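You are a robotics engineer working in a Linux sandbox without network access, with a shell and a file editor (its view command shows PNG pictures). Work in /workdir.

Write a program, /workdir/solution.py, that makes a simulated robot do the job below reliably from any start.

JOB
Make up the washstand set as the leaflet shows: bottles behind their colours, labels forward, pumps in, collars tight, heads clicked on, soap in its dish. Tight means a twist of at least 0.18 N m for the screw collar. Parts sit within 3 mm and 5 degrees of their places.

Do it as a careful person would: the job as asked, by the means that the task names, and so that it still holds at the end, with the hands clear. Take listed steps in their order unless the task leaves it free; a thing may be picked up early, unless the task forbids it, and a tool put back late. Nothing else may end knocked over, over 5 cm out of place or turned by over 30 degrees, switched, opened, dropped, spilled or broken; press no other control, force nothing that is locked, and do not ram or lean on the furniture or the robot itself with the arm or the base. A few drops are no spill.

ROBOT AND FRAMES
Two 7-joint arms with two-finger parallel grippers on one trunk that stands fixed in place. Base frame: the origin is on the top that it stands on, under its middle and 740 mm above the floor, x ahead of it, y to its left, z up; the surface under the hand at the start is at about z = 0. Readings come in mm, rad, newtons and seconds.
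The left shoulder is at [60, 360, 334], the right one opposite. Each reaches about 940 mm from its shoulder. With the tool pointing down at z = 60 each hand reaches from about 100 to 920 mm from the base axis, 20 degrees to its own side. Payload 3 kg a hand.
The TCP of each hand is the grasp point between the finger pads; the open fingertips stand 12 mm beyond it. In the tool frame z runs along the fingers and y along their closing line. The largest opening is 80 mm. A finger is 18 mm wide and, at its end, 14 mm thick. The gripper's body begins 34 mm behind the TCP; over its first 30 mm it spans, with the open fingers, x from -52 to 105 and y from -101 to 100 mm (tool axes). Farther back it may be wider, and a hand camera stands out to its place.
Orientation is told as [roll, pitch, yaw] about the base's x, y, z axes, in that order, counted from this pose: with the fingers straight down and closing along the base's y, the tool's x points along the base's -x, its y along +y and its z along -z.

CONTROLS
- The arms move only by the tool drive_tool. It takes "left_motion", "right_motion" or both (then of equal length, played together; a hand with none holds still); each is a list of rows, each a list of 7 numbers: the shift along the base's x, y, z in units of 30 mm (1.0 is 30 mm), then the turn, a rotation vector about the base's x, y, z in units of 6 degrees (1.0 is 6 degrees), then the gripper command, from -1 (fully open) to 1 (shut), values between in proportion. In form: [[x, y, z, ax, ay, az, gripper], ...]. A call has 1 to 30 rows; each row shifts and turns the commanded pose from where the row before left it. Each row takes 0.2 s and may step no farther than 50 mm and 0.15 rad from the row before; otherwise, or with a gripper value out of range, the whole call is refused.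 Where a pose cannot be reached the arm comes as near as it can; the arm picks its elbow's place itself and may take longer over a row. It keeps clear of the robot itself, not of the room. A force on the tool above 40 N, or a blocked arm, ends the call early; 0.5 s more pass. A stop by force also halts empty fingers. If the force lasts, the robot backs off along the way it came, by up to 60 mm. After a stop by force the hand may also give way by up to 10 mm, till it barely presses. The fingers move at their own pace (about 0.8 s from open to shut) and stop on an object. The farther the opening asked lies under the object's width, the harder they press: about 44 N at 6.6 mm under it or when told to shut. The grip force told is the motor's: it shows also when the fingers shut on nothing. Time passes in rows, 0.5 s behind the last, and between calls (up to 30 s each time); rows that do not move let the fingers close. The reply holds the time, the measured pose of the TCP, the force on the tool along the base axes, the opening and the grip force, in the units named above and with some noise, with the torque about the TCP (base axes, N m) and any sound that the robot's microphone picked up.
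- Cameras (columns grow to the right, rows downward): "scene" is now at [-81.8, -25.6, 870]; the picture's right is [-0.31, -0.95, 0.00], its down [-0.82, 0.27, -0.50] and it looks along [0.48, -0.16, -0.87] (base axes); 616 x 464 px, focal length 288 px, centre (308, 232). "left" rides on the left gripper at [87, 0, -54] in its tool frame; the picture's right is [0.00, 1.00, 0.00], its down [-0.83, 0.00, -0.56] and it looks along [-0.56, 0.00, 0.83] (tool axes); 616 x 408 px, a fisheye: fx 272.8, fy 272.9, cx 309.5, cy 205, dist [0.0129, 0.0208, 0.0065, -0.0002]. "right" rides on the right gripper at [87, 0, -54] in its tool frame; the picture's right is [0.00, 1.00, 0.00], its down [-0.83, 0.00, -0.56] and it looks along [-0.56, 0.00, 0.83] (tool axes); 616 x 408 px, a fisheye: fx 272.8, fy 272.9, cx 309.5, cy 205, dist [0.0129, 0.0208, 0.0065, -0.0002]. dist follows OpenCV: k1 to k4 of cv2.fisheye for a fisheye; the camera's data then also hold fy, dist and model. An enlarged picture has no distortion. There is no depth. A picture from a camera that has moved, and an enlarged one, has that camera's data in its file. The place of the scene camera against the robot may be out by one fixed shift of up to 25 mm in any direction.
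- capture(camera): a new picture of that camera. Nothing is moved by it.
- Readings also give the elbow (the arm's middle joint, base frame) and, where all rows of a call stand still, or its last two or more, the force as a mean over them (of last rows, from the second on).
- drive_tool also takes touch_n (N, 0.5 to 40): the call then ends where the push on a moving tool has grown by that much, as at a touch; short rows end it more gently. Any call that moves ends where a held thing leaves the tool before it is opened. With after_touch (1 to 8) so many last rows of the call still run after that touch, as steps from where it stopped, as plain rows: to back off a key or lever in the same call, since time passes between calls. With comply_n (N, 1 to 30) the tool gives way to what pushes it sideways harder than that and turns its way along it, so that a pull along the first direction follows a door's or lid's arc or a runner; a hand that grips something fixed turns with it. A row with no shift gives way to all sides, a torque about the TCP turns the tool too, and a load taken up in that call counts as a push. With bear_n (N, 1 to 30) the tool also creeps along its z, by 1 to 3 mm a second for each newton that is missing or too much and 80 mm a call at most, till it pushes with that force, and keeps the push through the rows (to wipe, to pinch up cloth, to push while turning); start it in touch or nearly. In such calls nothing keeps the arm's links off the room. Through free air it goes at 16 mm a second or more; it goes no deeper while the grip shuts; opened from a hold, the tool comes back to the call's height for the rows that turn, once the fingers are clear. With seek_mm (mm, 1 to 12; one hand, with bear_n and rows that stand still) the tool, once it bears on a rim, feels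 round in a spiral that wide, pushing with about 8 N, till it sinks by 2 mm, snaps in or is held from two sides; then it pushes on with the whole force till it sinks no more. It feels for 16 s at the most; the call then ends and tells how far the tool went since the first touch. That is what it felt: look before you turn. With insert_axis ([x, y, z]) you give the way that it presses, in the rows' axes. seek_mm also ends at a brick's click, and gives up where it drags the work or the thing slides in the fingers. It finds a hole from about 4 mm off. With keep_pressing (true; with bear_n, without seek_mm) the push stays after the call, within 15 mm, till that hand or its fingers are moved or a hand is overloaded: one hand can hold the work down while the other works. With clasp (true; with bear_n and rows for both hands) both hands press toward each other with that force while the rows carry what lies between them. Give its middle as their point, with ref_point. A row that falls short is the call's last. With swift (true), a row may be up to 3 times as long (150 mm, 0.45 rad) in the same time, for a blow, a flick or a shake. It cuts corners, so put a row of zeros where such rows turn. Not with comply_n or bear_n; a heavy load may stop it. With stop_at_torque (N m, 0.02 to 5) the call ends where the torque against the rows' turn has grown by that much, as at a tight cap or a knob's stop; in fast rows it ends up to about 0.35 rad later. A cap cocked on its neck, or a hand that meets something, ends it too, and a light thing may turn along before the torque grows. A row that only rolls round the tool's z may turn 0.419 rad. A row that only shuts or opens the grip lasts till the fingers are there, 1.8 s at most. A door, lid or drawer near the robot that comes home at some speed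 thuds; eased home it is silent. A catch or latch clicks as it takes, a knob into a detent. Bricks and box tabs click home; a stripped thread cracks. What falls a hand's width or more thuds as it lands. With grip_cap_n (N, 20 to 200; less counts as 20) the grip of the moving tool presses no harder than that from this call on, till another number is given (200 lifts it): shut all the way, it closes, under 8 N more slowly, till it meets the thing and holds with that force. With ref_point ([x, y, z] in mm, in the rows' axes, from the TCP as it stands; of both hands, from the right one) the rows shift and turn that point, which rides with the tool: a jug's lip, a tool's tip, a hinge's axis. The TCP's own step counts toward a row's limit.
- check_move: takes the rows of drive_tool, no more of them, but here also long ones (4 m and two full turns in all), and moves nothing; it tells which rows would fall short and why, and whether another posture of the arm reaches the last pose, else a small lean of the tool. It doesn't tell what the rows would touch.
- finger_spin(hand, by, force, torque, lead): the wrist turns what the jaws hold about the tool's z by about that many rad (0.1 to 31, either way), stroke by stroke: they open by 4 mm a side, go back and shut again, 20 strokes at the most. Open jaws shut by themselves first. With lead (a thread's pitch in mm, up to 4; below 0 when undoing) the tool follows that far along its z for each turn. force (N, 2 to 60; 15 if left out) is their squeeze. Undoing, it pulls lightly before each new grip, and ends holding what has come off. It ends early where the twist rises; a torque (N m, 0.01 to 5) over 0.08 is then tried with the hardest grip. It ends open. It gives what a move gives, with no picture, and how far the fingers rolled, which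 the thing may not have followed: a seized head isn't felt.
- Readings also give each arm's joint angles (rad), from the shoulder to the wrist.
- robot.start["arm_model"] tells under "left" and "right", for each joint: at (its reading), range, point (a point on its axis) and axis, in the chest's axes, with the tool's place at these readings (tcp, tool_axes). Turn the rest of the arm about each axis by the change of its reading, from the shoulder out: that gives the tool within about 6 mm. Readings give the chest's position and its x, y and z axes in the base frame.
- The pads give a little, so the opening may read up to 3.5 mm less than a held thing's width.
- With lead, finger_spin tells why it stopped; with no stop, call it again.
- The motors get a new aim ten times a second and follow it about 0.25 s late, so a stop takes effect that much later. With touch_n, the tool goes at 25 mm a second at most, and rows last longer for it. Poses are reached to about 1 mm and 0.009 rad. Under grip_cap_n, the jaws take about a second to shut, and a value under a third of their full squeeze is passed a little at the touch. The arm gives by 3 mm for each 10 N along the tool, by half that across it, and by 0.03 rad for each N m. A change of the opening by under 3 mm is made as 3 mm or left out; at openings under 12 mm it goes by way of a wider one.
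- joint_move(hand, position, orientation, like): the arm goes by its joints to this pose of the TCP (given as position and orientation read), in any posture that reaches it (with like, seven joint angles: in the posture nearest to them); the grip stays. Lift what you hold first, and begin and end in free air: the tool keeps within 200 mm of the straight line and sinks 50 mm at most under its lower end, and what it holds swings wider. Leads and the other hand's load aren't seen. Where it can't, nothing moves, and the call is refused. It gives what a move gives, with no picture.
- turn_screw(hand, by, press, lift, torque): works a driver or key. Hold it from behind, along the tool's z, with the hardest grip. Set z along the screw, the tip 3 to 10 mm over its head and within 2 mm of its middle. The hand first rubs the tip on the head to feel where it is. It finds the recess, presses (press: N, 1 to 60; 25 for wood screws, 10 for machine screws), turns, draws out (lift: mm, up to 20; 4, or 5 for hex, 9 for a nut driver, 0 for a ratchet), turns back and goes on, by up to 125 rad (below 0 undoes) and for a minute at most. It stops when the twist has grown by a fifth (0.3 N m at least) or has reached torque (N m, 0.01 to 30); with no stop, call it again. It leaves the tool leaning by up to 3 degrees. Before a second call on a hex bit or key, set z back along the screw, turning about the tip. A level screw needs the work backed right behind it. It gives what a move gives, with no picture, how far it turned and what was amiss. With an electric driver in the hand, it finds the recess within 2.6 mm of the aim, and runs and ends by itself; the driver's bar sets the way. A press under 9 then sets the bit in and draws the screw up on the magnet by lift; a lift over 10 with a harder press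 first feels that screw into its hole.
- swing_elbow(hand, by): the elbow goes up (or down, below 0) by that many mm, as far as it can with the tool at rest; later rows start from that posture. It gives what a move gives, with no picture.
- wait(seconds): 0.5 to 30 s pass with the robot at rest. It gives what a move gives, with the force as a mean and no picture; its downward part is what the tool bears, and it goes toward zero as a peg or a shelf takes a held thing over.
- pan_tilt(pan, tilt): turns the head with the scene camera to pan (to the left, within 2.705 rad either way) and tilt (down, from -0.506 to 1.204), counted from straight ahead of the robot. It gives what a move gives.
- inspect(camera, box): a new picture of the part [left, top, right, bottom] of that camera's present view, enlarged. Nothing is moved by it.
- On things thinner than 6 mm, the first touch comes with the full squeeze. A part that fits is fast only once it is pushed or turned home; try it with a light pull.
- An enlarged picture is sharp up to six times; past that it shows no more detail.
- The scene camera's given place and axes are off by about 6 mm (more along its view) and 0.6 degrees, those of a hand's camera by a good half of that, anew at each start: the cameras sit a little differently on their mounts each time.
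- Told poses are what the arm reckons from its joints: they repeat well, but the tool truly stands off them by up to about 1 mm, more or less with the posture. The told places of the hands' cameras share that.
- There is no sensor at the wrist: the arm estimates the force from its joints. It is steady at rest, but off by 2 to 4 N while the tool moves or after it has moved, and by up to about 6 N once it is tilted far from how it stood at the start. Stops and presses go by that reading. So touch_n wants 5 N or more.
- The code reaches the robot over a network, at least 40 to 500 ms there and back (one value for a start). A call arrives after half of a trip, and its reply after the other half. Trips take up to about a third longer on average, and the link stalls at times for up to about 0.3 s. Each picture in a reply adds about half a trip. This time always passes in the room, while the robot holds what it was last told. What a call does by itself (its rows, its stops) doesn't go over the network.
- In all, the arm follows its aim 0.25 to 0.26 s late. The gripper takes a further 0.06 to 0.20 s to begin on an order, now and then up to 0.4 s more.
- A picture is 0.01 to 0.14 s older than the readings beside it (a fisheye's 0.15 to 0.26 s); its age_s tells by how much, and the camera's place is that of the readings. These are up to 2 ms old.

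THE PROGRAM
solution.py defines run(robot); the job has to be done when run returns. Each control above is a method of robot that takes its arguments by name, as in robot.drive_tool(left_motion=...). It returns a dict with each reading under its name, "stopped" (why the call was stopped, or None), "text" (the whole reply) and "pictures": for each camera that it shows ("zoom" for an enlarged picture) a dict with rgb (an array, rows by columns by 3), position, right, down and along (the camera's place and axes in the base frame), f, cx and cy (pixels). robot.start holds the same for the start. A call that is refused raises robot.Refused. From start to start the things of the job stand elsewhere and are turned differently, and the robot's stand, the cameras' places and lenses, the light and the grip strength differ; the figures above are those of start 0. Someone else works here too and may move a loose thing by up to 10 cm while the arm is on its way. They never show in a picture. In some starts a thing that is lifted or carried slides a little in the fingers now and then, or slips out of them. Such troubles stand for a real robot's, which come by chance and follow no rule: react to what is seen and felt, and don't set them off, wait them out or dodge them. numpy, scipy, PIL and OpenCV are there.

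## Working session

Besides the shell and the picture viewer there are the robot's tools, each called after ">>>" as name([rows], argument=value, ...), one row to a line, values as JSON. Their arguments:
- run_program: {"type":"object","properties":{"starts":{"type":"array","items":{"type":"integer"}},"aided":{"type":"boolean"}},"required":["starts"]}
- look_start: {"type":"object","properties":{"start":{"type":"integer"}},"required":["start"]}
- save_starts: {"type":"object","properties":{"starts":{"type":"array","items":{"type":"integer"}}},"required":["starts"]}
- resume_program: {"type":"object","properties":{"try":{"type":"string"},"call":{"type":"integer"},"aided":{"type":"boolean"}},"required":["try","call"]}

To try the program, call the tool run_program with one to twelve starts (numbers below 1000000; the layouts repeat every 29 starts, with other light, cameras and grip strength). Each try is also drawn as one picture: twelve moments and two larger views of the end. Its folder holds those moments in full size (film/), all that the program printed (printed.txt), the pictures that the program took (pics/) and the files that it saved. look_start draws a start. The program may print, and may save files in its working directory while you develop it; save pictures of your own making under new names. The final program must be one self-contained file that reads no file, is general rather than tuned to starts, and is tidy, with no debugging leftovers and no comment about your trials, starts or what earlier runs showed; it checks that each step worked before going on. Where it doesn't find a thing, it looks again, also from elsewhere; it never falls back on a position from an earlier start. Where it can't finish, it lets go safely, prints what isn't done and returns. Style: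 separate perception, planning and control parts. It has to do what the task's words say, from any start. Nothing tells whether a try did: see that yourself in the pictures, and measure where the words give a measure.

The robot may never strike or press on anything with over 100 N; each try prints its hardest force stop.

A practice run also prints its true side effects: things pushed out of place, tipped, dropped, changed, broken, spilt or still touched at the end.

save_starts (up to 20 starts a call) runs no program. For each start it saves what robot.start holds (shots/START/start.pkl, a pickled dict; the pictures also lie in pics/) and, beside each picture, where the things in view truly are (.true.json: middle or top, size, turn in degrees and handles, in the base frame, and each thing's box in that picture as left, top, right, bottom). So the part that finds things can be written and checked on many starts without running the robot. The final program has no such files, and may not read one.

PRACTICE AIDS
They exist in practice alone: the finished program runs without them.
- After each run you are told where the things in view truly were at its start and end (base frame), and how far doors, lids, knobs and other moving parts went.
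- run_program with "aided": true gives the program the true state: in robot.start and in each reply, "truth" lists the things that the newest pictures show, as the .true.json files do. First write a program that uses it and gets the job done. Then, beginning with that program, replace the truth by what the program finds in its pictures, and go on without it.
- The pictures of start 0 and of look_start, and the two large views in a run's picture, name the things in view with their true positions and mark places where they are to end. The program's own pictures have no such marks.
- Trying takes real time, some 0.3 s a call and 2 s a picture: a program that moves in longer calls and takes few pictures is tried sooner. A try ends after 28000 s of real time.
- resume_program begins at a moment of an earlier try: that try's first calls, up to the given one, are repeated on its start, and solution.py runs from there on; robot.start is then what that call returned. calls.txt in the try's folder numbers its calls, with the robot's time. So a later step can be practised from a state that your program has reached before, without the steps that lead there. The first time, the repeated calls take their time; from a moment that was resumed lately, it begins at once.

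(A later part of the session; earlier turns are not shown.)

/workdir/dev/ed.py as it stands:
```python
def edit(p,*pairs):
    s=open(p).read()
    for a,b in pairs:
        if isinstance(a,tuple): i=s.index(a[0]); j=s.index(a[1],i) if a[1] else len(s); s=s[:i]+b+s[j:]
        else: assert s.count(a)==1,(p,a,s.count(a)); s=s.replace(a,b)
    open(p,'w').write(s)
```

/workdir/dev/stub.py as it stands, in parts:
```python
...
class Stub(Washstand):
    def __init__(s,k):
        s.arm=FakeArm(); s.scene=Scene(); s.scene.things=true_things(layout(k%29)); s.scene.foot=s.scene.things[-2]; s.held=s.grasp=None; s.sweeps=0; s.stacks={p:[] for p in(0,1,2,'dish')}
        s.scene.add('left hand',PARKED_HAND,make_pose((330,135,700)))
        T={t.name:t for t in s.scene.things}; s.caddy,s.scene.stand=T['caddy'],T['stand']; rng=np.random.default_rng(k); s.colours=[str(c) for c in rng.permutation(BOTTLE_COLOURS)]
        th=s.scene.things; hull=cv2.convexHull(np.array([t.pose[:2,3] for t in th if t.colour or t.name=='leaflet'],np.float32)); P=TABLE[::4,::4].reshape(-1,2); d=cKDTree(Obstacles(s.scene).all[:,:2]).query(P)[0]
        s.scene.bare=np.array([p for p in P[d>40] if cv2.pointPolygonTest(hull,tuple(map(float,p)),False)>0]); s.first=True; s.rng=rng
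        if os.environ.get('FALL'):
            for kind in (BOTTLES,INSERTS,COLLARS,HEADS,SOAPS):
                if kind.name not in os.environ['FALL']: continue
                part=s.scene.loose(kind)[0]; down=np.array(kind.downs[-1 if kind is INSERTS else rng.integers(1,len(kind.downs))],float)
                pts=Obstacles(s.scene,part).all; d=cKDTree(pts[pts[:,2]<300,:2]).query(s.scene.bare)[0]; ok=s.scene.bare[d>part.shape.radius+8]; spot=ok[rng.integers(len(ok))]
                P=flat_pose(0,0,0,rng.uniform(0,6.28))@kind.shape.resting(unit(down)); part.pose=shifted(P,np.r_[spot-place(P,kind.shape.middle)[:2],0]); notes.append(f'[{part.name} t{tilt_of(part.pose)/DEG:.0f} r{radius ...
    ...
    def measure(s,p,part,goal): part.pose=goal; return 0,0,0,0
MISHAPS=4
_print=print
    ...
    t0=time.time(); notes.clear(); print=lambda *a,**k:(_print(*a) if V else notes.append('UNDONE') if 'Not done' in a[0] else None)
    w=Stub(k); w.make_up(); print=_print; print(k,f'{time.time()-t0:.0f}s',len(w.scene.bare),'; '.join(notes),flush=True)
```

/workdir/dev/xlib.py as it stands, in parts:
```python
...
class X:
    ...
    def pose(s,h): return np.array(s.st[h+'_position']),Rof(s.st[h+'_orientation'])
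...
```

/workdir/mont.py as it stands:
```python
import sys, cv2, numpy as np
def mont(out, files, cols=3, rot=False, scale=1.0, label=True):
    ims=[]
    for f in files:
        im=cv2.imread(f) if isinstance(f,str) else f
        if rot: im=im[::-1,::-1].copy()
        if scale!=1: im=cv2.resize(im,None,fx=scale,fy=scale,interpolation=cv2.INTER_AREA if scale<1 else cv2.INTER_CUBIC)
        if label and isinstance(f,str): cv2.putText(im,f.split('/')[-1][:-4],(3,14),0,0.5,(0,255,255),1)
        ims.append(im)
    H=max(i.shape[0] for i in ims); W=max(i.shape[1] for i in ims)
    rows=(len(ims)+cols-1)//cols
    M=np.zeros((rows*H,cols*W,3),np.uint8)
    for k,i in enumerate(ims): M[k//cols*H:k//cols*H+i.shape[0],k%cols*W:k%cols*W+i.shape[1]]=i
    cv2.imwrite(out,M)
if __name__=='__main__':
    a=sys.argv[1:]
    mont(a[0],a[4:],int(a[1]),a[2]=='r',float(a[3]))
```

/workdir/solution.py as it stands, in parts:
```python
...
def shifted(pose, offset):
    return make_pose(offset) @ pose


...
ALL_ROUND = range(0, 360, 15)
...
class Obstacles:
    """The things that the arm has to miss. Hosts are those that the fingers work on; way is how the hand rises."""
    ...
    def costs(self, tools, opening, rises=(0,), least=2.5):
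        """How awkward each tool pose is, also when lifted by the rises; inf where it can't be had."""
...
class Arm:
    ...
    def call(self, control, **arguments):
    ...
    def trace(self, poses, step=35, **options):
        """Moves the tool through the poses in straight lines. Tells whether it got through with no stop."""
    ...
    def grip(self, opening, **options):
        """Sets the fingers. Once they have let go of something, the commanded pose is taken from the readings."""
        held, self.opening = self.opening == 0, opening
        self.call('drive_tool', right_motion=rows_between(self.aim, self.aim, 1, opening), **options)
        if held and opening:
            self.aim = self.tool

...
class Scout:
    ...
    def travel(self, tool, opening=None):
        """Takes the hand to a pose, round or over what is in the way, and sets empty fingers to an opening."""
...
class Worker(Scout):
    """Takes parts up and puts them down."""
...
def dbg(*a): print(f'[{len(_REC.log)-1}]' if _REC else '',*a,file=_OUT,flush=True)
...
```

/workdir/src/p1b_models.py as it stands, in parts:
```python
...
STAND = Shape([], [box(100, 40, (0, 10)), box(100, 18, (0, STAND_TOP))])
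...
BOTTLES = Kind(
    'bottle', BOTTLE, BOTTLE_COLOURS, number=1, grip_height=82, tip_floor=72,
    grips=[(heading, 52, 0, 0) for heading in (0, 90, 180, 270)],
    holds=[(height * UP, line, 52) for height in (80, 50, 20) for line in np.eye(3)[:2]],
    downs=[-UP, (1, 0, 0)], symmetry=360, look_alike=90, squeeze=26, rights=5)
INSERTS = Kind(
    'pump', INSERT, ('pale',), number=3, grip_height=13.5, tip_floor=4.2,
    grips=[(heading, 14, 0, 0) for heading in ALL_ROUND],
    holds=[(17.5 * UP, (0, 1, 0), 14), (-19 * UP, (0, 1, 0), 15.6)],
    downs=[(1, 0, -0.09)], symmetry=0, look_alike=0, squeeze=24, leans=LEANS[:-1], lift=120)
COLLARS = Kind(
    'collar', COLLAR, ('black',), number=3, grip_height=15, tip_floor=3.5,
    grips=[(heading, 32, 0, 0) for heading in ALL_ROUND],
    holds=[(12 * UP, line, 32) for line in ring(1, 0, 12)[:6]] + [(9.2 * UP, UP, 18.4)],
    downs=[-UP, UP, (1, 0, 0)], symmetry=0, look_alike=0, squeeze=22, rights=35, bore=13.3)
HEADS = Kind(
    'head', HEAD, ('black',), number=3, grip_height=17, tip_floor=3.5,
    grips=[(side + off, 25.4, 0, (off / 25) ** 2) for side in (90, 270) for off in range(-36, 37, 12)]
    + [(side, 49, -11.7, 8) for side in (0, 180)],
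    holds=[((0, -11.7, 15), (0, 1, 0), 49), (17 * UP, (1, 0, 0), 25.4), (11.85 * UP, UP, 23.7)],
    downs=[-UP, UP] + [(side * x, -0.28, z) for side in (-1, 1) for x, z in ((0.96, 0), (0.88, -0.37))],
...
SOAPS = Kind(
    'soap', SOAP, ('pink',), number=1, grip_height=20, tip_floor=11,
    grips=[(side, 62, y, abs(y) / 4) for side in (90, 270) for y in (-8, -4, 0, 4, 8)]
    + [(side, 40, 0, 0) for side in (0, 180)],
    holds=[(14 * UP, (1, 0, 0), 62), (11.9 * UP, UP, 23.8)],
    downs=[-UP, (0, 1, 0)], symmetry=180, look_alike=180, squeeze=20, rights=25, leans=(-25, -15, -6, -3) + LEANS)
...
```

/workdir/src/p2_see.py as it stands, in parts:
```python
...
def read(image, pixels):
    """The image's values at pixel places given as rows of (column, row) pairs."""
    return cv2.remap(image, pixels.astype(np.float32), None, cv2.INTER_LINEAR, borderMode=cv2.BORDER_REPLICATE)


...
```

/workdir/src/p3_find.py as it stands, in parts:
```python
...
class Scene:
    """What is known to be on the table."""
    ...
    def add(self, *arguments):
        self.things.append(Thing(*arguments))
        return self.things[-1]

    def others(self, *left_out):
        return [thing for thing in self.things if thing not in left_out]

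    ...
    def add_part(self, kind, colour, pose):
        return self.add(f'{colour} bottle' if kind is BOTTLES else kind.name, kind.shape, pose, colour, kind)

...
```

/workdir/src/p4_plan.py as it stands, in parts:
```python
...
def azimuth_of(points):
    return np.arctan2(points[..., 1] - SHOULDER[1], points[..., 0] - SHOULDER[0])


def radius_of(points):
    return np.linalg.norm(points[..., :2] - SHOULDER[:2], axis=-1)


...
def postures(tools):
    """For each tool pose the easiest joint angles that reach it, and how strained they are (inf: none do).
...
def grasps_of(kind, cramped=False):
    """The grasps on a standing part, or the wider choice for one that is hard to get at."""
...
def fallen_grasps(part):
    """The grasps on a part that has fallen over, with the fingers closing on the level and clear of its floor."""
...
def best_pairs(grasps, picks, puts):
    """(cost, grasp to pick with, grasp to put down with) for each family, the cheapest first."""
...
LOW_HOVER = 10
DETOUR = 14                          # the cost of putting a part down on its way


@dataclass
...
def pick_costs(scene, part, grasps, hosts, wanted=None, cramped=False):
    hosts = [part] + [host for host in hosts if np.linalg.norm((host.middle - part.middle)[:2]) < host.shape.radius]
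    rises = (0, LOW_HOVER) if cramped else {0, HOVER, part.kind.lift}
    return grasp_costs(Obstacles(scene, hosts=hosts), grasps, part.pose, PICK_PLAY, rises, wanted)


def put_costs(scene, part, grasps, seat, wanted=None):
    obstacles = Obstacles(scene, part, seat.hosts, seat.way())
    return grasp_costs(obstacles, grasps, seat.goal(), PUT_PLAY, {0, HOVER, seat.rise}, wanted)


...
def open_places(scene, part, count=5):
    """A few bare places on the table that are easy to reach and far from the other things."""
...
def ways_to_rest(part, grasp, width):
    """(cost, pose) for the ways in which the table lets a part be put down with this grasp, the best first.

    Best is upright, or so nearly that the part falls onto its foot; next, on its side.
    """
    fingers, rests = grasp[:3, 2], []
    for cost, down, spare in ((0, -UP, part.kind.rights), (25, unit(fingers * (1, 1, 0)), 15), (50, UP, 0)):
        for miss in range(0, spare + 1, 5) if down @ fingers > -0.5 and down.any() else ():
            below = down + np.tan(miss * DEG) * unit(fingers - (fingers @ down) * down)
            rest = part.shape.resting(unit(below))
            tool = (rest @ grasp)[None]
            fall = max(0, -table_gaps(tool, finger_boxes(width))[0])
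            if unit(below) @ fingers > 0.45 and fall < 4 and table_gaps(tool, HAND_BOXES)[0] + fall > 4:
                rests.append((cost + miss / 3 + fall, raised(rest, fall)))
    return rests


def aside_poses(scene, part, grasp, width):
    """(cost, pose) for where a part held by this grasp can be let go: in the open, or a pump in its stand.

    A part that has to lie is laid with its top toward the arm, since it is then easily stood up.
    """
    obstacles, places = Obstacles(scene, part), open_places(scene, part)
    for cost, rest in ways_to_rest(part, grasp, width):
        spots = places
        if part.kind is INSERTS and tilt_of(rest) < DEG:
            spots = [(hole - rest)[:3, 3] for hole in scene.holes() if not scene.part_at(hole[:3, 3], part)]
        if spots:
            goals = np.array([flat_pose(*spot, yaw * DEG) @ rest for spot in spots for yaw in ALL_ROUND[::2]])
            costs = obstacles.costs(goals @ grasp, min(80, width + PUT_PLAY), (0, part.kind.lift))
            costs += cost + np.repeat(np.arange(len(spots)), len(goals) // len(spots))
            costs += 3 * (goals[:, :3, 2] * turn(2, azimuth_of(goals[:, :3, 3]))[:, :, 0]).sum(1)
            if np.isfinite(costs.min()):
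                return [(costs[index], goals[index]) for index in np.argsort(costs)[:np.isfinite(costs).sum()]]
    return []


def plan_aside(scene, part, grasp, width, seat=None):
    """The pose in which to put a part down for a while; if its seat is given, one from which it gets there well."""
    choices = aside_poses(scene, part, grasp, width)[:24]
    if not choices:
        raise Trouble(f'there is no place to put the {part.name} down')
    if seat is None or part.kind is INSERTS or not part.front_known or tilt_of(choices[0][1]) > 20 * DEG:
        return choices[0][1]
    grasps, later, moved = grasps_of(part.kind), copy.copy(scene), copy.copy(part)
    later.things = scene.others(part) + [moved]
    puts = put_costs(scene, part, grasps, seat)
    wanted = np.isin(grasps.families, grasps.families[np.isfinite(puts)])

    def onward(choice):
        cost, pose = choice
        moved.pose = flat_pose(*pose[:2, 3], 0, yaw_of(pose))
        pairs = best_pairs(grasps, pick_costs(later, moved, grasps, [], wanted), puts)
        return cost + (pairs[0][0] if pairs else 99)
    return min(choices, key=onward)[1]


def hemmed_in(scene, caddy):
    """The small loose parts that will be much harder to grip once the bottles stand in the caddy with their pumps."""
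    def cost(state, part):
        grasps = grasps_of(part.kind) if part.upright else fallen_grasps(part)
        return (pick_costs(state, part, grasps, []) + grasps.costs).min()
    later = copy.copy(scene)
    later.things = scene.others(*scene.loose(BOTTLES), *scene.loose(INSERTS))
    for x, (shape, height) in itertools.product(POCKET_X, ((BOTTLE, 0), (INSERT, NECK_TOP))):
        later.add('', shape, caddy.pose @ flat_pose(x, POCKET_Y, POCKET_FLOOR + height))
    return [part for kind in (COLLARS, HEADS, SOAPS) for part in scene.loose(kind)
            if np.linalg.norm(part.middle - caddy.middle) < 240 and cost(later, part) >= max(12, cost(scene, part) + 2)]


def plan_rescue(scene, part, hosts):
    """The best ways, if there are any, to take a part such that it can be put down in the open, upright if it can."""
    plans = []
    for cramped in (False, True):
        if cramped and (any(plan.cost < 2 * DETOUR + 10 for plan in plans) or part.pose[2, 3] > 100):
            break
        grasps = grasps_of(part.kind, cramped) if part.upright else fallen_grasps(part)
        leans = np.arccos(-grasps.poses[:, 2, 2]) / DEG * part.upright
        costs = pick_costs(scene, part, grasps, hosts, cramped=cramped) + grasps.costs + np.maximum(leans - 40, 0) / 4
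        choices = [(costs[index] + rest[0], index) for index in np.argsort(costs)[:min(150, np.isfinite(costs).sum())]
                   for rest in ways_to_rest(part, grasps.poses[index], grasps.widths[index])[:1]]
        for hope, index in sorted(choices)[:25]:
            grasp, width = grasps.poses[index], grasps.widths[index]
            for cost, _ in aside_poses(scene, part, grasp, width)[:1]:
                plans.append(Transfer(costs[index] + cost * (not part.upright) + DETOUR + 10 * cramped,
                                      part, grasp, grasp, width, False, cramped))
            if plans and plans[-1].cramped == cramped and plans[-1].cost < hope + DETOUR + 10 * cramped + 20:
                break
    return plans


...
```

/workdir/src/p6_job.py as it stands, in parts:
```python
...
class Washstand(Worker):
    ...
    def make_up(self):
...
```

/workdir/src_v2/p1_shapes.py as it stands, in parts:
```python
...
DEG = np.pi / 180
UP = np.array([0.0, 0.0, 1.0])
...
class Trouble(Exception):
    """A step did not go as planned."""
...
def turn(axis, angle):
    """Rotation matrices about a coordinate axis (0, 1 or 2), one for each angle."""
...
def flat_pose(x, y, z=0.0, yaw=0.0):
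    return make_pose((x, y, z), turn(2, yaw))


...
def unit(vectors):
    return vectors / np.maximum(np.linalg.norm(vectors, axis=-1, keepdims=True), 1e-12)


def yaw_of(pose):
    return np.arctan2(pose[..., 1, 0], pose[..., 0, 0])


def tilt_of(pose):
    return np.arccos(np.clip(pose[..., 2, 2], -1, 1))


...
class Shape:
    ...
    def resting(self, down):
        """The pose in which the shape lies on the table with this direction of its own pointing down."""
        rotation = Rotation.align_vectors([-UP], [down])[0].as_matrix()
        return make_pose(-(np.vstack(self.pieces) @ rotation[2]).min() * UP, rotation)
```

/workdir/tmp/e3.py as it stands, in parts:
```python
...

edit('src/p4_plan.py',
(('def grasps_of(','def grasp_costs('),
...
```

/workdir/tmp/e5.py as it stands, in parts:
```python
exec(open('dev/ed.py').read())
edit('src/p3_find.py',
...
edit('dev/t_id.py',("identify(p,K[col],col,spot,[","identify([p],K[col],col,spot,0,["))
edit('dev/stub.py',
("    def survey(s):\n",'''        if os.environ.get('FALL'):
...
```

```bash
cd /workdir && cat > tmp/t8.py <<'EOF'
"""intrinsic feasibility of standing fallen parts up, in an empty scene"""
exec(open('dev/base.py').read())
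for kind in (HEADS,COLLARS,SOAPS,INSERTS,BOTTLES):
  if kind.name not in sys.argv[1]: continue
  for down in kind.downs[0 if kind is INSERTS else 1:]:
    out=[]
    for yaw in range(0,360,45):
        sc=Scene(); sc.stand=sc.add('stand',STAND,flat_pose(500,-100,0,0.3)); sc.bare=np.array([(x,y) for x in range(300,700,40) for y in range(-600,-200,40)],float)
        P=kind.shape.resting(unit(np.array(down,float))); top=np.arctan2(P[1,2],P[0,2]) if abs(P[2,2])<.99 else 0; P=flat_pose(510,-360,0,yaw*DEG-top)@P
        part=sc.add_part(kind,kind.colours[0],P); plans=plan_rescue(sc,part,[])
        if not plans: out.append('none'); continue
        b=min(plans,key=lambda p:p.cost); g=plan_aside(sc,part,b.pick,b.width); T=P@b.pick
        out.append(f'c{b.cost:.0f} w{b.width:.0f} lean{np.degrees(np.arccos(-T[2,2])):.0f}>{tilt_of(g)/DEG:.0f}')
    print(kind.name,np.round(down,2),' | '.join(out),flush=True)
EOF
(python3 tmp/t8.py head > tmp/s1.txt 2>&1 & python3 tmp/t8.py collar,soap,pump,bottle > tmp/s2.txt 2>&1; wait; cat tmp/s1.txt tmp/s2.txt)
```

```text
head [0. 0. 1.] c58 w49 lean0>180 | c58 w49 lean0>180 | c58 w49 lean0>180 | c58 w49 lean0>180 | c50 w25 lean30>90 | c50 w25 lean30>90 | c50 w25 lean30>90 | c51 w25 lean30>90
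head [-0.96 -0.28  0.  ] c32 w49 lean30>10 | c33 w49 lean30>10 | c34 w49 lean30>10 | c33 w49 lean30>10 | c39 w49 lean30>10 | c33 w49 lean30>10 | c32 w49 lean30>10 | c32 w49 lean30>10
head [-0.88 -0.28 -0.37] c28 w49 lean20>0 | c29 w49 lean20>0 | c29 w49 lean20>0 | c29 w49 lean20>0 | c30 w49 lean20>0 | c29 w49 lean20>0 | c29 w49 lean20>0 | c29 w49 lean20>0
head [ 0.96 -0.28  0.  ] c32 w49 lean30>10 | c33 w49 lean30>10 | c34 w49 lean25>15 | c33 w49 lean30>10 | c39 w49 lean25>15 | c33 w49 lean30>10 | c33 w49 lean30>10 | c32 w49 lean30>10
head [ 0.88 -0.28 -0.37] c28 w49 lean20>0 | c29 w49 lean20>0 | c29 w49 lean20>0 | c29 w49 lean20>0 | c30 w49 lean20>0 | c29 w49 lean20>0 | c29 w49 lean20>0 | c29 w49 lean20>0
collar [0. 0. 1.] c58 w32 lean0>180 | c58 w32 lean0>180 | c58 w32 lean0>180 | c58 w32 lean0>180 | c58 w32 lean0>180 | c58 w32 lean0>180 | c58 w32 lean0>180 | c58 w32 lean0>180
collar [1 0 0] c30 w32 lean30>10 | c31 w32 lean30>10 | c30 w32 lean25>15 | c31 w32 lean30>10 | c30 w32 lean15>25 | c31 w32 lean30>10 | c30 w32 lean30>10 | c30 w32 lean30>10
soap [0 1 0] c26 w62 lean30>10 | c27 w62 lean30>10 | c27 w62 lean30>10 | c27 w62 lean30>10 | c28 w62 lean20>20 | c27 w62 lean30>10 | c26 w62 lean30>10 | c26 w62 lean30>10
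pump [ 1.    0.   -0.09] c28 w14 lean25>0 | c28 w14 lean25>0 | c28 w14 lean25>0 | c28 w14 lean25>0 | c33 w14 lean25>0 | c28 w14 lean25>0 | c28 w14 lean25>0 | c28 w14 lean25>0
bottle [1 0 0] c21 w52 lean30>0 | c21 w52 lean30>0 | c21 w52 lean30>0 | c19 w52 lean30>0 | c27 w52 lean25>5 | c19 w52 lean30>0 | c19 w52 lean30>0 | c19 w52 lean30>0
```

```bash
cd /workdir && cat > tmp/e6.py <<'EOF'
exec(open('dev/ed.py').read())
edit('src/p4_plan.py',
("(25, unit(fingers * (1, 1, 0)), 15), (50, UP, 0))","(60, unit(fingers * (1, 1, 0)), 15), (120, UP, 0))"),
("leans = np.arccos(-grasps.poses[:, 2, 2]) / DEG * part.upright","leans = (180 - tilt_of(grasps.poses) / DEG) * part.upright"),
)
edit('dev/stub.py',("ok=s.scene.bare[d>part.shape.radius+8]","ok=s.scene.bare[d>=min(d.max(),part.shape.radius+8)]"))
EOF
python3 tmp/e6.py; export OMP_NUM_THREADS=1 OPENBLAS_NUM_THREADS=1; (python3 tmp/t8.py head,collar 2>&1 | grep "0. 0. 1." & python3 - <<'EOF'
import re
s=open('dev/stub.py').read()
s=s.replace("print(k,f'{time.time()-t0:.0f}s',len(w.scene.bare),'; '.join(notes),flush=True)","print(k,f'{time.time()-t0:.0f}s',len(w.scene.bare),'; '.join(n for n in notes if not (os.environ.get('FALL') and n[:3] in('out','rrt') and 'FAIL' not in n)),flush=True)")
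open('dev/stub.py','w').write(s)
EOF
wait); (FALL=collar,head timeout 480 python3 dev/stub.py 3 5 6 7 8 > tmp/s1.txt 2>&1 & FALL=pump,soap,bottle timeout 480 python3 dev/stub.py 0 2 3 4 5 > tmp/s2.txt 2>&1; wait; cut -c1-520 tmp/s1.txt tmp/s2.txt)
```

```text
head [0. 0. 1.] c93 w49 lean0>180 | c93 w49 lean0>180 | c93 w49 lean0>180 | c93 w49 lean0>180 | c85 w25 lean30>90 | c85 w25 lean30>90 | c85 w25 lean30>90 | c86 w25 lean30>90
collar [0. 0. 1.] c93 w32 lean0>180 | c93 w32 lean0>180 | c93 w32 lean0>180 | c93 w32 lean0>180 | c93 w32 lean0>180 | c93 w32 lean0>180 | c93 w32 lean0>180 | c93 w32 lean0>180
3 117s 66 [collar t180 r238]; [head t68 r490]; soap c38 l23 DC; aside soap 0; yellow bottle c17 l10 ; green bottle c18 l10 ; collar c89 l150 D; aside collar 100; collar c36 l80 D; aside collar 30; head c91 l78 D; aside head 90; head c89 l90 D; aside head 90; head c89 l90 D; aside head 90; head c89 l90 D; aside head 90; head c89 l90 D; aside head 90; head c89 l90 D; aside head 90; TROUBLE the head cannot be brought to its place; head c93 l115 D; aside head 90; head c85 l90 D; aside head 90; head c82 l90 D; aside hea
src/p6_job.py:266: RuntimeWarning: invalid value encountered in arccos
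  dbg('==', plan.part.name, 'cost', round(plan.cost, 1), 'lean', round(np.degrees(np.arccos(-plan.pick[2, 2]))), 't', self.arm.reading['t'], '' if plan.direct else 'DETOUR', 'CRAMPED' * plan.cramped)
Traceback (most recent call last):
  File "/workdir/dev/stub.py", line 84, in <module>
    w=Stub(k); w.make_up(); print=_print; print(k,f'{time.time()-t0:.0f}s',len(w.scene.bare),'; '.join(n for n in notes if not (os.environ.get('FALL') and n[:3] in('out','rrt') and 'FAIL' not in n)),flush=True)
               ~~~~~~~~~^^
  File "src/p6_job.py", line 674, in make_up
    self.work()
    ~~~~~~~~~^^
  File "src/p6_job.py", line 647, in work
    self.install(kind, pocket)
    ~~~~~~~~~~~~^^^^^^^^^^^^^^
  File "src/p6_job.py", line 497, in install
    self.fetch(kind, colour, seat)
    ~~~~~~~~~~^^^^^^^^^^^^^^^^^^^^
  File "/workdir/dev/stub.py", line 72, in fetch
    s.y0=yaw_of((s.scene.loose(kind,colour)+[s.caddy])[0].pose); return super().fetch(kind,colour,seat)
                                                                        ~~~~~~~~~~~~~^^^^^^^^^^^^^^^^^^
  File "src/p6_job.py", line 470, in fetch
    plan = self.reach_for(plans)
  File "src/p6_job.py", line 266, in reach_for
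    dbg('==', plan.part.name, 'cost', round(plan.cost, 1), 'lean', round(np.degrees(np.arccos(-plan.pick[2, 2]))), 't', self.arm.reading['t'], '' if plan.direct else 'DETOUR', 'CRAMPED' * plan.cramped)
                                                                   ~~~~~^^^^^^^^^^^^^^^^^^^^^^^^^^^^^^^^^^^^^^^^^
ValueError: cannot convert float NaN to integer
0 35s 210 [yellow bottle t90 r270]; [pump t85 r197]; [soap t90 r308]; yellow bottle c20 l60 D; aside yellow bottle 0; TROUBLE a part cannot be gripped where it is; soap c26 l60 D; aside soap 10
2 71s 207 [yellow bottle t90 r357]; [pump t85 r385]; [soap t90 r348]; yellow bottle c24 l55 D; aside yellow bottle 0; yellow bottle c19 l0 D; aside yellow bottle 0; pump c80 l90 D; aside pump 90; pump c38 l60 D; aside pump 0; soap c76 l90 D; aside soap 90; soap c76 l95 D; aside soap 90; soap c76 l95 D; aside soap 90; soap c76 l95 D; aside soap 90; soap c76 l95 D; aside soap 90; soap c76 l95 D; aside soap 90; TROUBLE the soap cannot be brought to its place; soap c76 l95 D; aside soap 90; soap c76 l95 D; aside soap 9
3 37s 66 [yellow bottle t90 r222]; [pump t85 r364]; [soap t90 r405]; yellow bottle c23 l60 D; aside yellow bottle 0; yellow bottle c21 l27 D; aside yellow bottle 0; green bottle c18 l10 ; pump c85 l85 D; aside pump 90; pump c82 l90 D; aside pump 90; pump c82 l90 D; aside pump 90; pump c82 l90 D; aside pump 90; pump c82 l90 D; aside pump 90; pump c82 l90 D; aside pump 90; TROUBLE the pump cannot be brought to its place; pump c93 l115 D; aside pump 90; pump c82 l95 D; aside pump 90; pump c82 l95 D; aside pump 90; pum
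4 41s 168 [yellow bottle t90 r412]; [pump t85 r450]; [soap t90 r241]; green bottle c21 l20 D; aside green bottle 0; yellow bottle c19 l60 D; aside yellow bottle 0; pump c80 l85 D; aside pump 90; pump c39 l60 D; aside pump 0; soap c37 l75 D; aside soap 25
5 44s 177 [yellow bottle t90 r167]; [pump t85 r238]; [soap t90 r517]; yellow bottle c84 l120 D; aside yellow bottle 90; yellow bottle c79 l100 D; aside yellow bottle 90; yellow bottle c77 l95 D; aside yellow bottle 90; yellow bottle c76 l90 D; aside yellow bottle 90; yellow bottle c76 l90 D; aside yellow bottle 90; yellow bottle c76 l90 D; aside yellow bottle 90; TROUBLE the bottle cannot be brought to its place; yellow bottle c77 l90 D; aside yellow bottle 90; yellow bottle c77 l90 D; aside yellow bottle 90; yello
```

```bash
cd /workdir && python3 - <<'EOF'
exec(open('dev/ed.py').read())
edit('src/p4_plan.py',("if down @ fingers > -0.5 and down.any() else ():","if down @ fingers > -0.5 and down @ down > 0.5 else ():"))
edit('src/p6_job.py',("round(np.degrees(np.arccos(-plan.pick[2, 2])))","round(180 - tilt_of(plan.pick) / DEG)"))
s=open('dev/stub.py').read(); i=s.index('MISHAPS=4')
open('tmp/t9.py','w').write(s[:i]+'''
_pr=plan_rescue; n=[0]
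def plan_rescue(scene,part,hosts):
    r=_pr(scene,part,hosts)
    if not part.upright:
        n[0]+=1
        if n[0]>=int(sys.argv[2]):
            g=fallen_grasps(part); c=pick_costs(scene,part,g,hosts); T=part.pose@g.poses; st=postures(T)[1]
            print('part',part.middle,'r',radius_of(part.middle),'az',azimuth_of(part.middle)/DEG,'axis',part.pose[:3,2],'places',np.array(open_places(scene,part))[:,:2].tolist())
            for i in range(len(c)):
                w=ways_to_rest(part,g.poses[i],g.widths[i])
                if w and w[0][0]<30: print(g.widths[i],'lean',round(180-tilt_of(T[i])/DEG),'cam up' if T[i][2,0]>0 else 'cam down','strain',round(st[i],1),'pick',round(c[i],1),'rest',round(w[0][0],1),[round(x[0]) for x in aside_poses(scene,part,g.poses[i],g.widths[i])[:1]] if np.isfinite(c[i]) else '')
            sys.exit()
    return r
w=Stub(int(sys.argv[1])); w.make_up()
''')
EOF
export OMP_NUM_THREADS=1 OPENBLAS_NUM_THREADS=1; (FALL=pump,soap,bottle python3 tmp/t9.py 5 4 > tmp/s1.txt 2>&1 & FALL=collar,head python3 tmp/t9.py 3 6 > tmp/s2.txt 2>&1; wait; head -30 tmp/s1.txt | cut -c1-250;  head -30 tmp/s2.txt | cut -c1-250)
```

```text
part [ 407.07 -148.25   26.  ] r 406.5653025424746 az 31.38771054283801 axis [-0.87 -0.5   0.  ] places [[360.0, -40.0], [456.0, -120.0], [568.0, -280.0], [552.0, -520.0], [440.0, -504.0]]
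52 lean 35 cam down strain 9.8 pick inf rest 0.0 
52 lean 30 cam down strain 7.5 pick inf rest 0.0 
52 lean 25 cam down strain 6.1 pick inf rest 1.7 
52 lean 25 cam up strain 6.0 pick inf rest 1.7 
52 lean 30 cam up strain 7.3 pick inf rest 0.0 
52 lean 35 cam up strain 9.3 pick inf rest 0.0 
52 lean 40 cam up strain inf pick inf rest 0.0 
52 lean 45 cam up strain inf pick inf rest 0.0 
52 lean 50 cam up strain inf pick inf rest 0.0 
52 lean 55 cam up strain inf pick inf rest 0.0 
52 lean 35 cam down strain 9.2 pick inf rest 0.0 
52 lean 30 cam down strain 6.9 pick inf rest 0.0 
52 lean 25 cam down strain 5.7 pick inf rest 1.7 
52 lean 35 cam up strain 8.8 pick inf rest 1.7 
52 lean 40 cam up strain 14.5 pick inf rest 0.0 
52 lean 45 cam up strain inf pick inf rest 0.0 
52 lean 50 cam up strain inf pick inf rest 0.0 
52 lean 55 cam up strain inf pick inf rest 0.0 
52 lean 35 cam down strain 8.6 pick inf rest 1.7 
52 lean 30 cam down strain 6.3 pick inf rest 1.7 
52 lean 50 cam up strain inf pick inf rest 1.7 
52 lean 55 cam up strain inf pick inf rest 1.7 
part [ 471.37 -119.97    9.46] r 476.2711297461598 az 30.263013324608153 axis [-0.72 -0.69  0.  ] places [[312.0, -392.0], [488.0, -120.0], [312.0, -40.0], [280.0, -328.0], [344.0, -328.0]]
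49.0 lean 35 cam down strain 6.3 pick inf rest 1.7 
49.0 lean 30 cam down strain 5.6 pick inf rest 3.3 
49.0 lean 25 cam down strain 1.7 pick inf rest 5.0 
49.0 lean 45 cam up strain 9.0 pick inf rest 5.0 
49.0 lean 50 cam up strain inf pick inf rest 3.3 
49.0 lean 55 cam up strain inf pick inf rest 1.7 
```

```bash
cd /workdir && cat > tmp/e7.py <<'EOF'
exec(open('dev/ed.py').read())
edit('src/p4_plan.py',
("DETOUR = 14                          # the cost of putting a part down on its way\n",
 "DETOUR = 14                          # the cost of putting a part down on its way\nLAID, FLIPPED = 60, 120              # the cost of leaving it on its side, or upside down\n"),
("((0, -UP, part.kind.rights), (60, unit(fingers * (1, 1, 0)), 15), (120, UP, 0))","((0, -UP, part.kind.rights), (LAID, unit(fingers * (1, 1, 0)), 15), (FLIPPED, UP, 0))"),
("""or a pump in its stand.

    A part that has to lie is laid with its top toward the arm, since it is then easily stood up.
    \"\"\"""","or a pump in its stand.\"\"\""),
("            costs += 3 * (goals[:, :3, 2] * turn(2, azimuth_of(goals[:, :3, 3]))[:, :, 0]).sum(1)\n",""),
(("def plan_aside(","def hemmed_in("),'''def plan_aside(scene, part, grasp, width, seat=None):
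    """The pose in which to put a part down for a while, such that it then gets on well: onto its foot, or to a seat."""
    def to_foot(pose):
        moved.pose = pose
        return (pick_costs(later, moved, grasps, [], wanted) + grasps.costs).min()

    def to_seat(pose):
        moved.pose = flat_pose(*pose[:2, 3], 0, yaw_of(pose))
        pairs = best_pairs(grasps, pick_costs(later, moved, grasps, [], wanted), puts)
        return pairs[0][0] if pairs else np.inf

    choices = aside_poses(scene, part, grasp, width)
    if not choices:
        raise Trouble(f'there is no place to put the {part.name} down')
    later, moved = copy.copy(scene), copy.copy(part)
    later.things, moved.pose = scene.others(part) + [moved], choices[0][1]
    if tilt_of(moved.pose) > 45 * DEG:
        grasps, onward = fallen_grasps(moved), to_foot
        state = LAID if tilt_of(moved.pose) < 135 * DEG else FLIPPED
        wanted = np.array([any(cost < state for cost, _ in ways_to_rest(part, *hold))
                           for hold in zip(grasps.poses, grasps.widths)])
    elif seat and part.kind is not INSERTS and part.front_known:
        grasps, onward, choices = grasps_of(part.kind), to_seat, choices[:24]
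        puts = put_costs(scene, part, grasps, seat)
        wanted = np.isin(grasps.families, grasps.families[np.isfinite(puts)])
    else:
        return moved.pose
    return min(choices, key=lambda choice: choice[0] + min(99, onward(choice[1])))[1]


'''))
EOF
python3 tmp/e7.py; export OMP_NUM_THREADS=1 OPENBLAS_NUM_THREADS=1;  (FALL=collar,head timeout 560 python3 dev/stub.py 3 5 6 7 8 9 10 > tmp/s1.txt 2>&1 & FALL=pump,soap,bottle timeout 560 python3 dev/stub.py 2 3 5 6 7 8 9 10 > tmp/s2.txt 2>&1; wait; cat tmp/s1.txt tmp/s2.txt | sed 's/ D; aside [a-z ]* / >/g; s/yellow bottle/yb/g' | cut -c1-330 )
```

```text
3 91s 66 [collar t180 r238]; [head t68 r490]; soap c38 l23 DC; aside soap 0; yb c17 l10 ; green bottle c18 l10 ; collar c92 l150 >100; collar c30 l60 >10; head c91 l78 >90; head c32 l60 >10
5 71s 177 [collar t180 r493]; [head t90 r210]; head c94 l80 >90; green bottle c22 l34 >0; collar c94 l155 >105; collar c30 l60 >10; head c32 l60 >10
6 75s 158 [collar t90 r328]; [head t90 r222]; rrt FAIL 7s; collar c32 l60 >10; head c32 l60 >10
7 97s 122 [collar t90 r420]; [head t90 r237]; rrt FAIL 8s; rrt FAIL 8s; rrt FAIL 8s; rrt FAIL 9s; collar c31 l60 >10; head c48 l60 DC; aside head 10
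8 46s 170 [collar t180 r583]; [head t90 r502]; collar c93 l150 >100; collar c32 l75 >25; head c34 l65 >15; soap c15 l10 
9 59s 73 [collar t90 r270]; [head t90 r451]; collar c36 l60 >10; head c35 l65 >15; soap c14 l3 
10 56s 161 [collar t180 r247]; [head t68 r385]; collar c93 l150 >100; collar c32 l60 >10; head c97 l68 >75; head c30 l48 >0
2 54s 207 [yb t90 r357]; [pump t85 r385]; [soap t90 r348]; yb c24 l55 >0; yb c19 l0 >0; pump c83 l90 >90; pump c31 l60 >0; soap c78 l90 >90; soap c27 l60 >10
3 51s 66 [yb t90 r222]; [pump t85 r364]; [soap t90 r405]; yb c23 l60 >0; yb c21 l27 >0; green bottle c18 l10 ; pump c88 l85 >90; pump c32 l50 >0; soap c32 l35 >5
5 46s 177 [yb t90 r167]; [pump t85 r238]; [soap t90 r517]; yb c86 l120 >90; yb c22 l60 >0; green bottle c22 l34 >0; TROUBLE a part cannot be gripped where it is; soap c78 l90 >90; soap c28 l60 >10
6 71s 158 [yb t90 r368]; [pump t85 r288]; [soap t90 r197]; rrt FAIL 7s; yb c82 l100 >90; yb c20 l60 >0; pump c44 l60 DC; aside pump 0; soap c28 l40 >10
7 82s 122 [yb t90 r237]; [pump t85 r467]; [soap t90 r540]; rrt FAIL 8s; rrt FAIL 8s; rrt FAIL 8s; rrt FAIL 9s; yb c21 l60 >0; pump c86 l85 >90; pump c31 l60 >0; TROUBLE a part cannot be gripped where it is; TROUBLE no pink soap was found; TROUBLE no pink soap was found; TROUBLE no pink soap was found; UNDONE
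8 45s 170 [yb t90 r507]; [pump t85 r184]; [soap t90 r596]; yb c79 l90 >90; yb c23 l60 >0; TROUBLE a part cannot be gripped where it is; soap c78 l90 >90; soap c26 l60 >10
9 46s 73 [yb t90 r428]; [pump t85 r429]; [soap t90 r272]; yb c21 l60 >0; pump c30 l60 >0; soap c80 l90 >90; soap c30 l75 >25
10 50s 161 [yb t90 r356]; [pump t85 r190]; [soap t90 r268]; yb c20 l60 >0; yb c19 l0 >0; pump c91 l70 >90; pump c31 l60 >0; soap c83 l90 >90; soap c27 l60 >10
```

```bash
cd /workdir && cat dev/build.py | head -60 && cat > dev/z5.py <<'EOF'
# recovery test: now and then the carried part is let fall on the way, and the job has to go on by itself
_job=run
def run(robot):
    rng=np.random.default_rng(int(abs(robot.start['left_position'][0])*10))
    todo=set(rng.choice(['collar','head','pump','soap','bottle'],2,replace=False,p=[.3,.3,.2,.1,.1]))
    aim=Worker.aim_load
    def aim_load(w,seat):
        part,arm=w.held,w.arm
        if part.kind.name in todo:
            todo.discard(part.kind.name); sc=w.scene
            places=open_places(sc,part); spot=places[rng.integers(min(3,len(places)))]; h=rng.uniform(110,170)+100*(part.kind is INSERTS)
            goals=np.array([flat_pose(*spot[:2],h,y*DEG)@w.grasp for y in ALL_ROUND]); c=Obstacles(sc,part).costs(goals,40); w.travel(goals[c.argmin()])
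            a=rng.uniform(0,6.28); arm.opening=min(80,arm.width+14); arm.trace([shifted(arm.aim,25*turn(2,a)[:,0])],step=rng.uniform(5,15))
            arm.call('wait',seconds=2); arm.grip(0); dbg('DROP',part.name,spot,round(h))
        return aim(w,seat)
    Worker.aim_load=aim_load
    try: _job(robot)
    finally: Worker.aim_load=aim
EOF
cp -r src src_v3 && python3 dev/build.py dev/truth.py dev/z5.py && python3 -c "import ast;ast.parse(open('solution.py').read())" && wc -l solution.py
```

```text
"""build.py [final | extra files...]: joins the parts into solution.py"""
import sys,glob,re
parts=sorted(glob.glob('src/p*.py'),key=lambda f:f.split('/')[1].split('_')[0])
text=''.join(open(f).read() for f in parts)
if sys.argv[1:]==['final']:
    text=''.join(l for l in text.splitlines(True) if not l.lstrip().startswith("dbg"))
else:
    text+=''.join('\n\n'+open(f).read() for f in sys.argv[1:])+open('dev/rec.py').read()
compile(text,'solution.py','exec'); open('solution.py','w').write(text); print(len(text.splitlines()),'lines')
2506 lines
2506 solution.py
```

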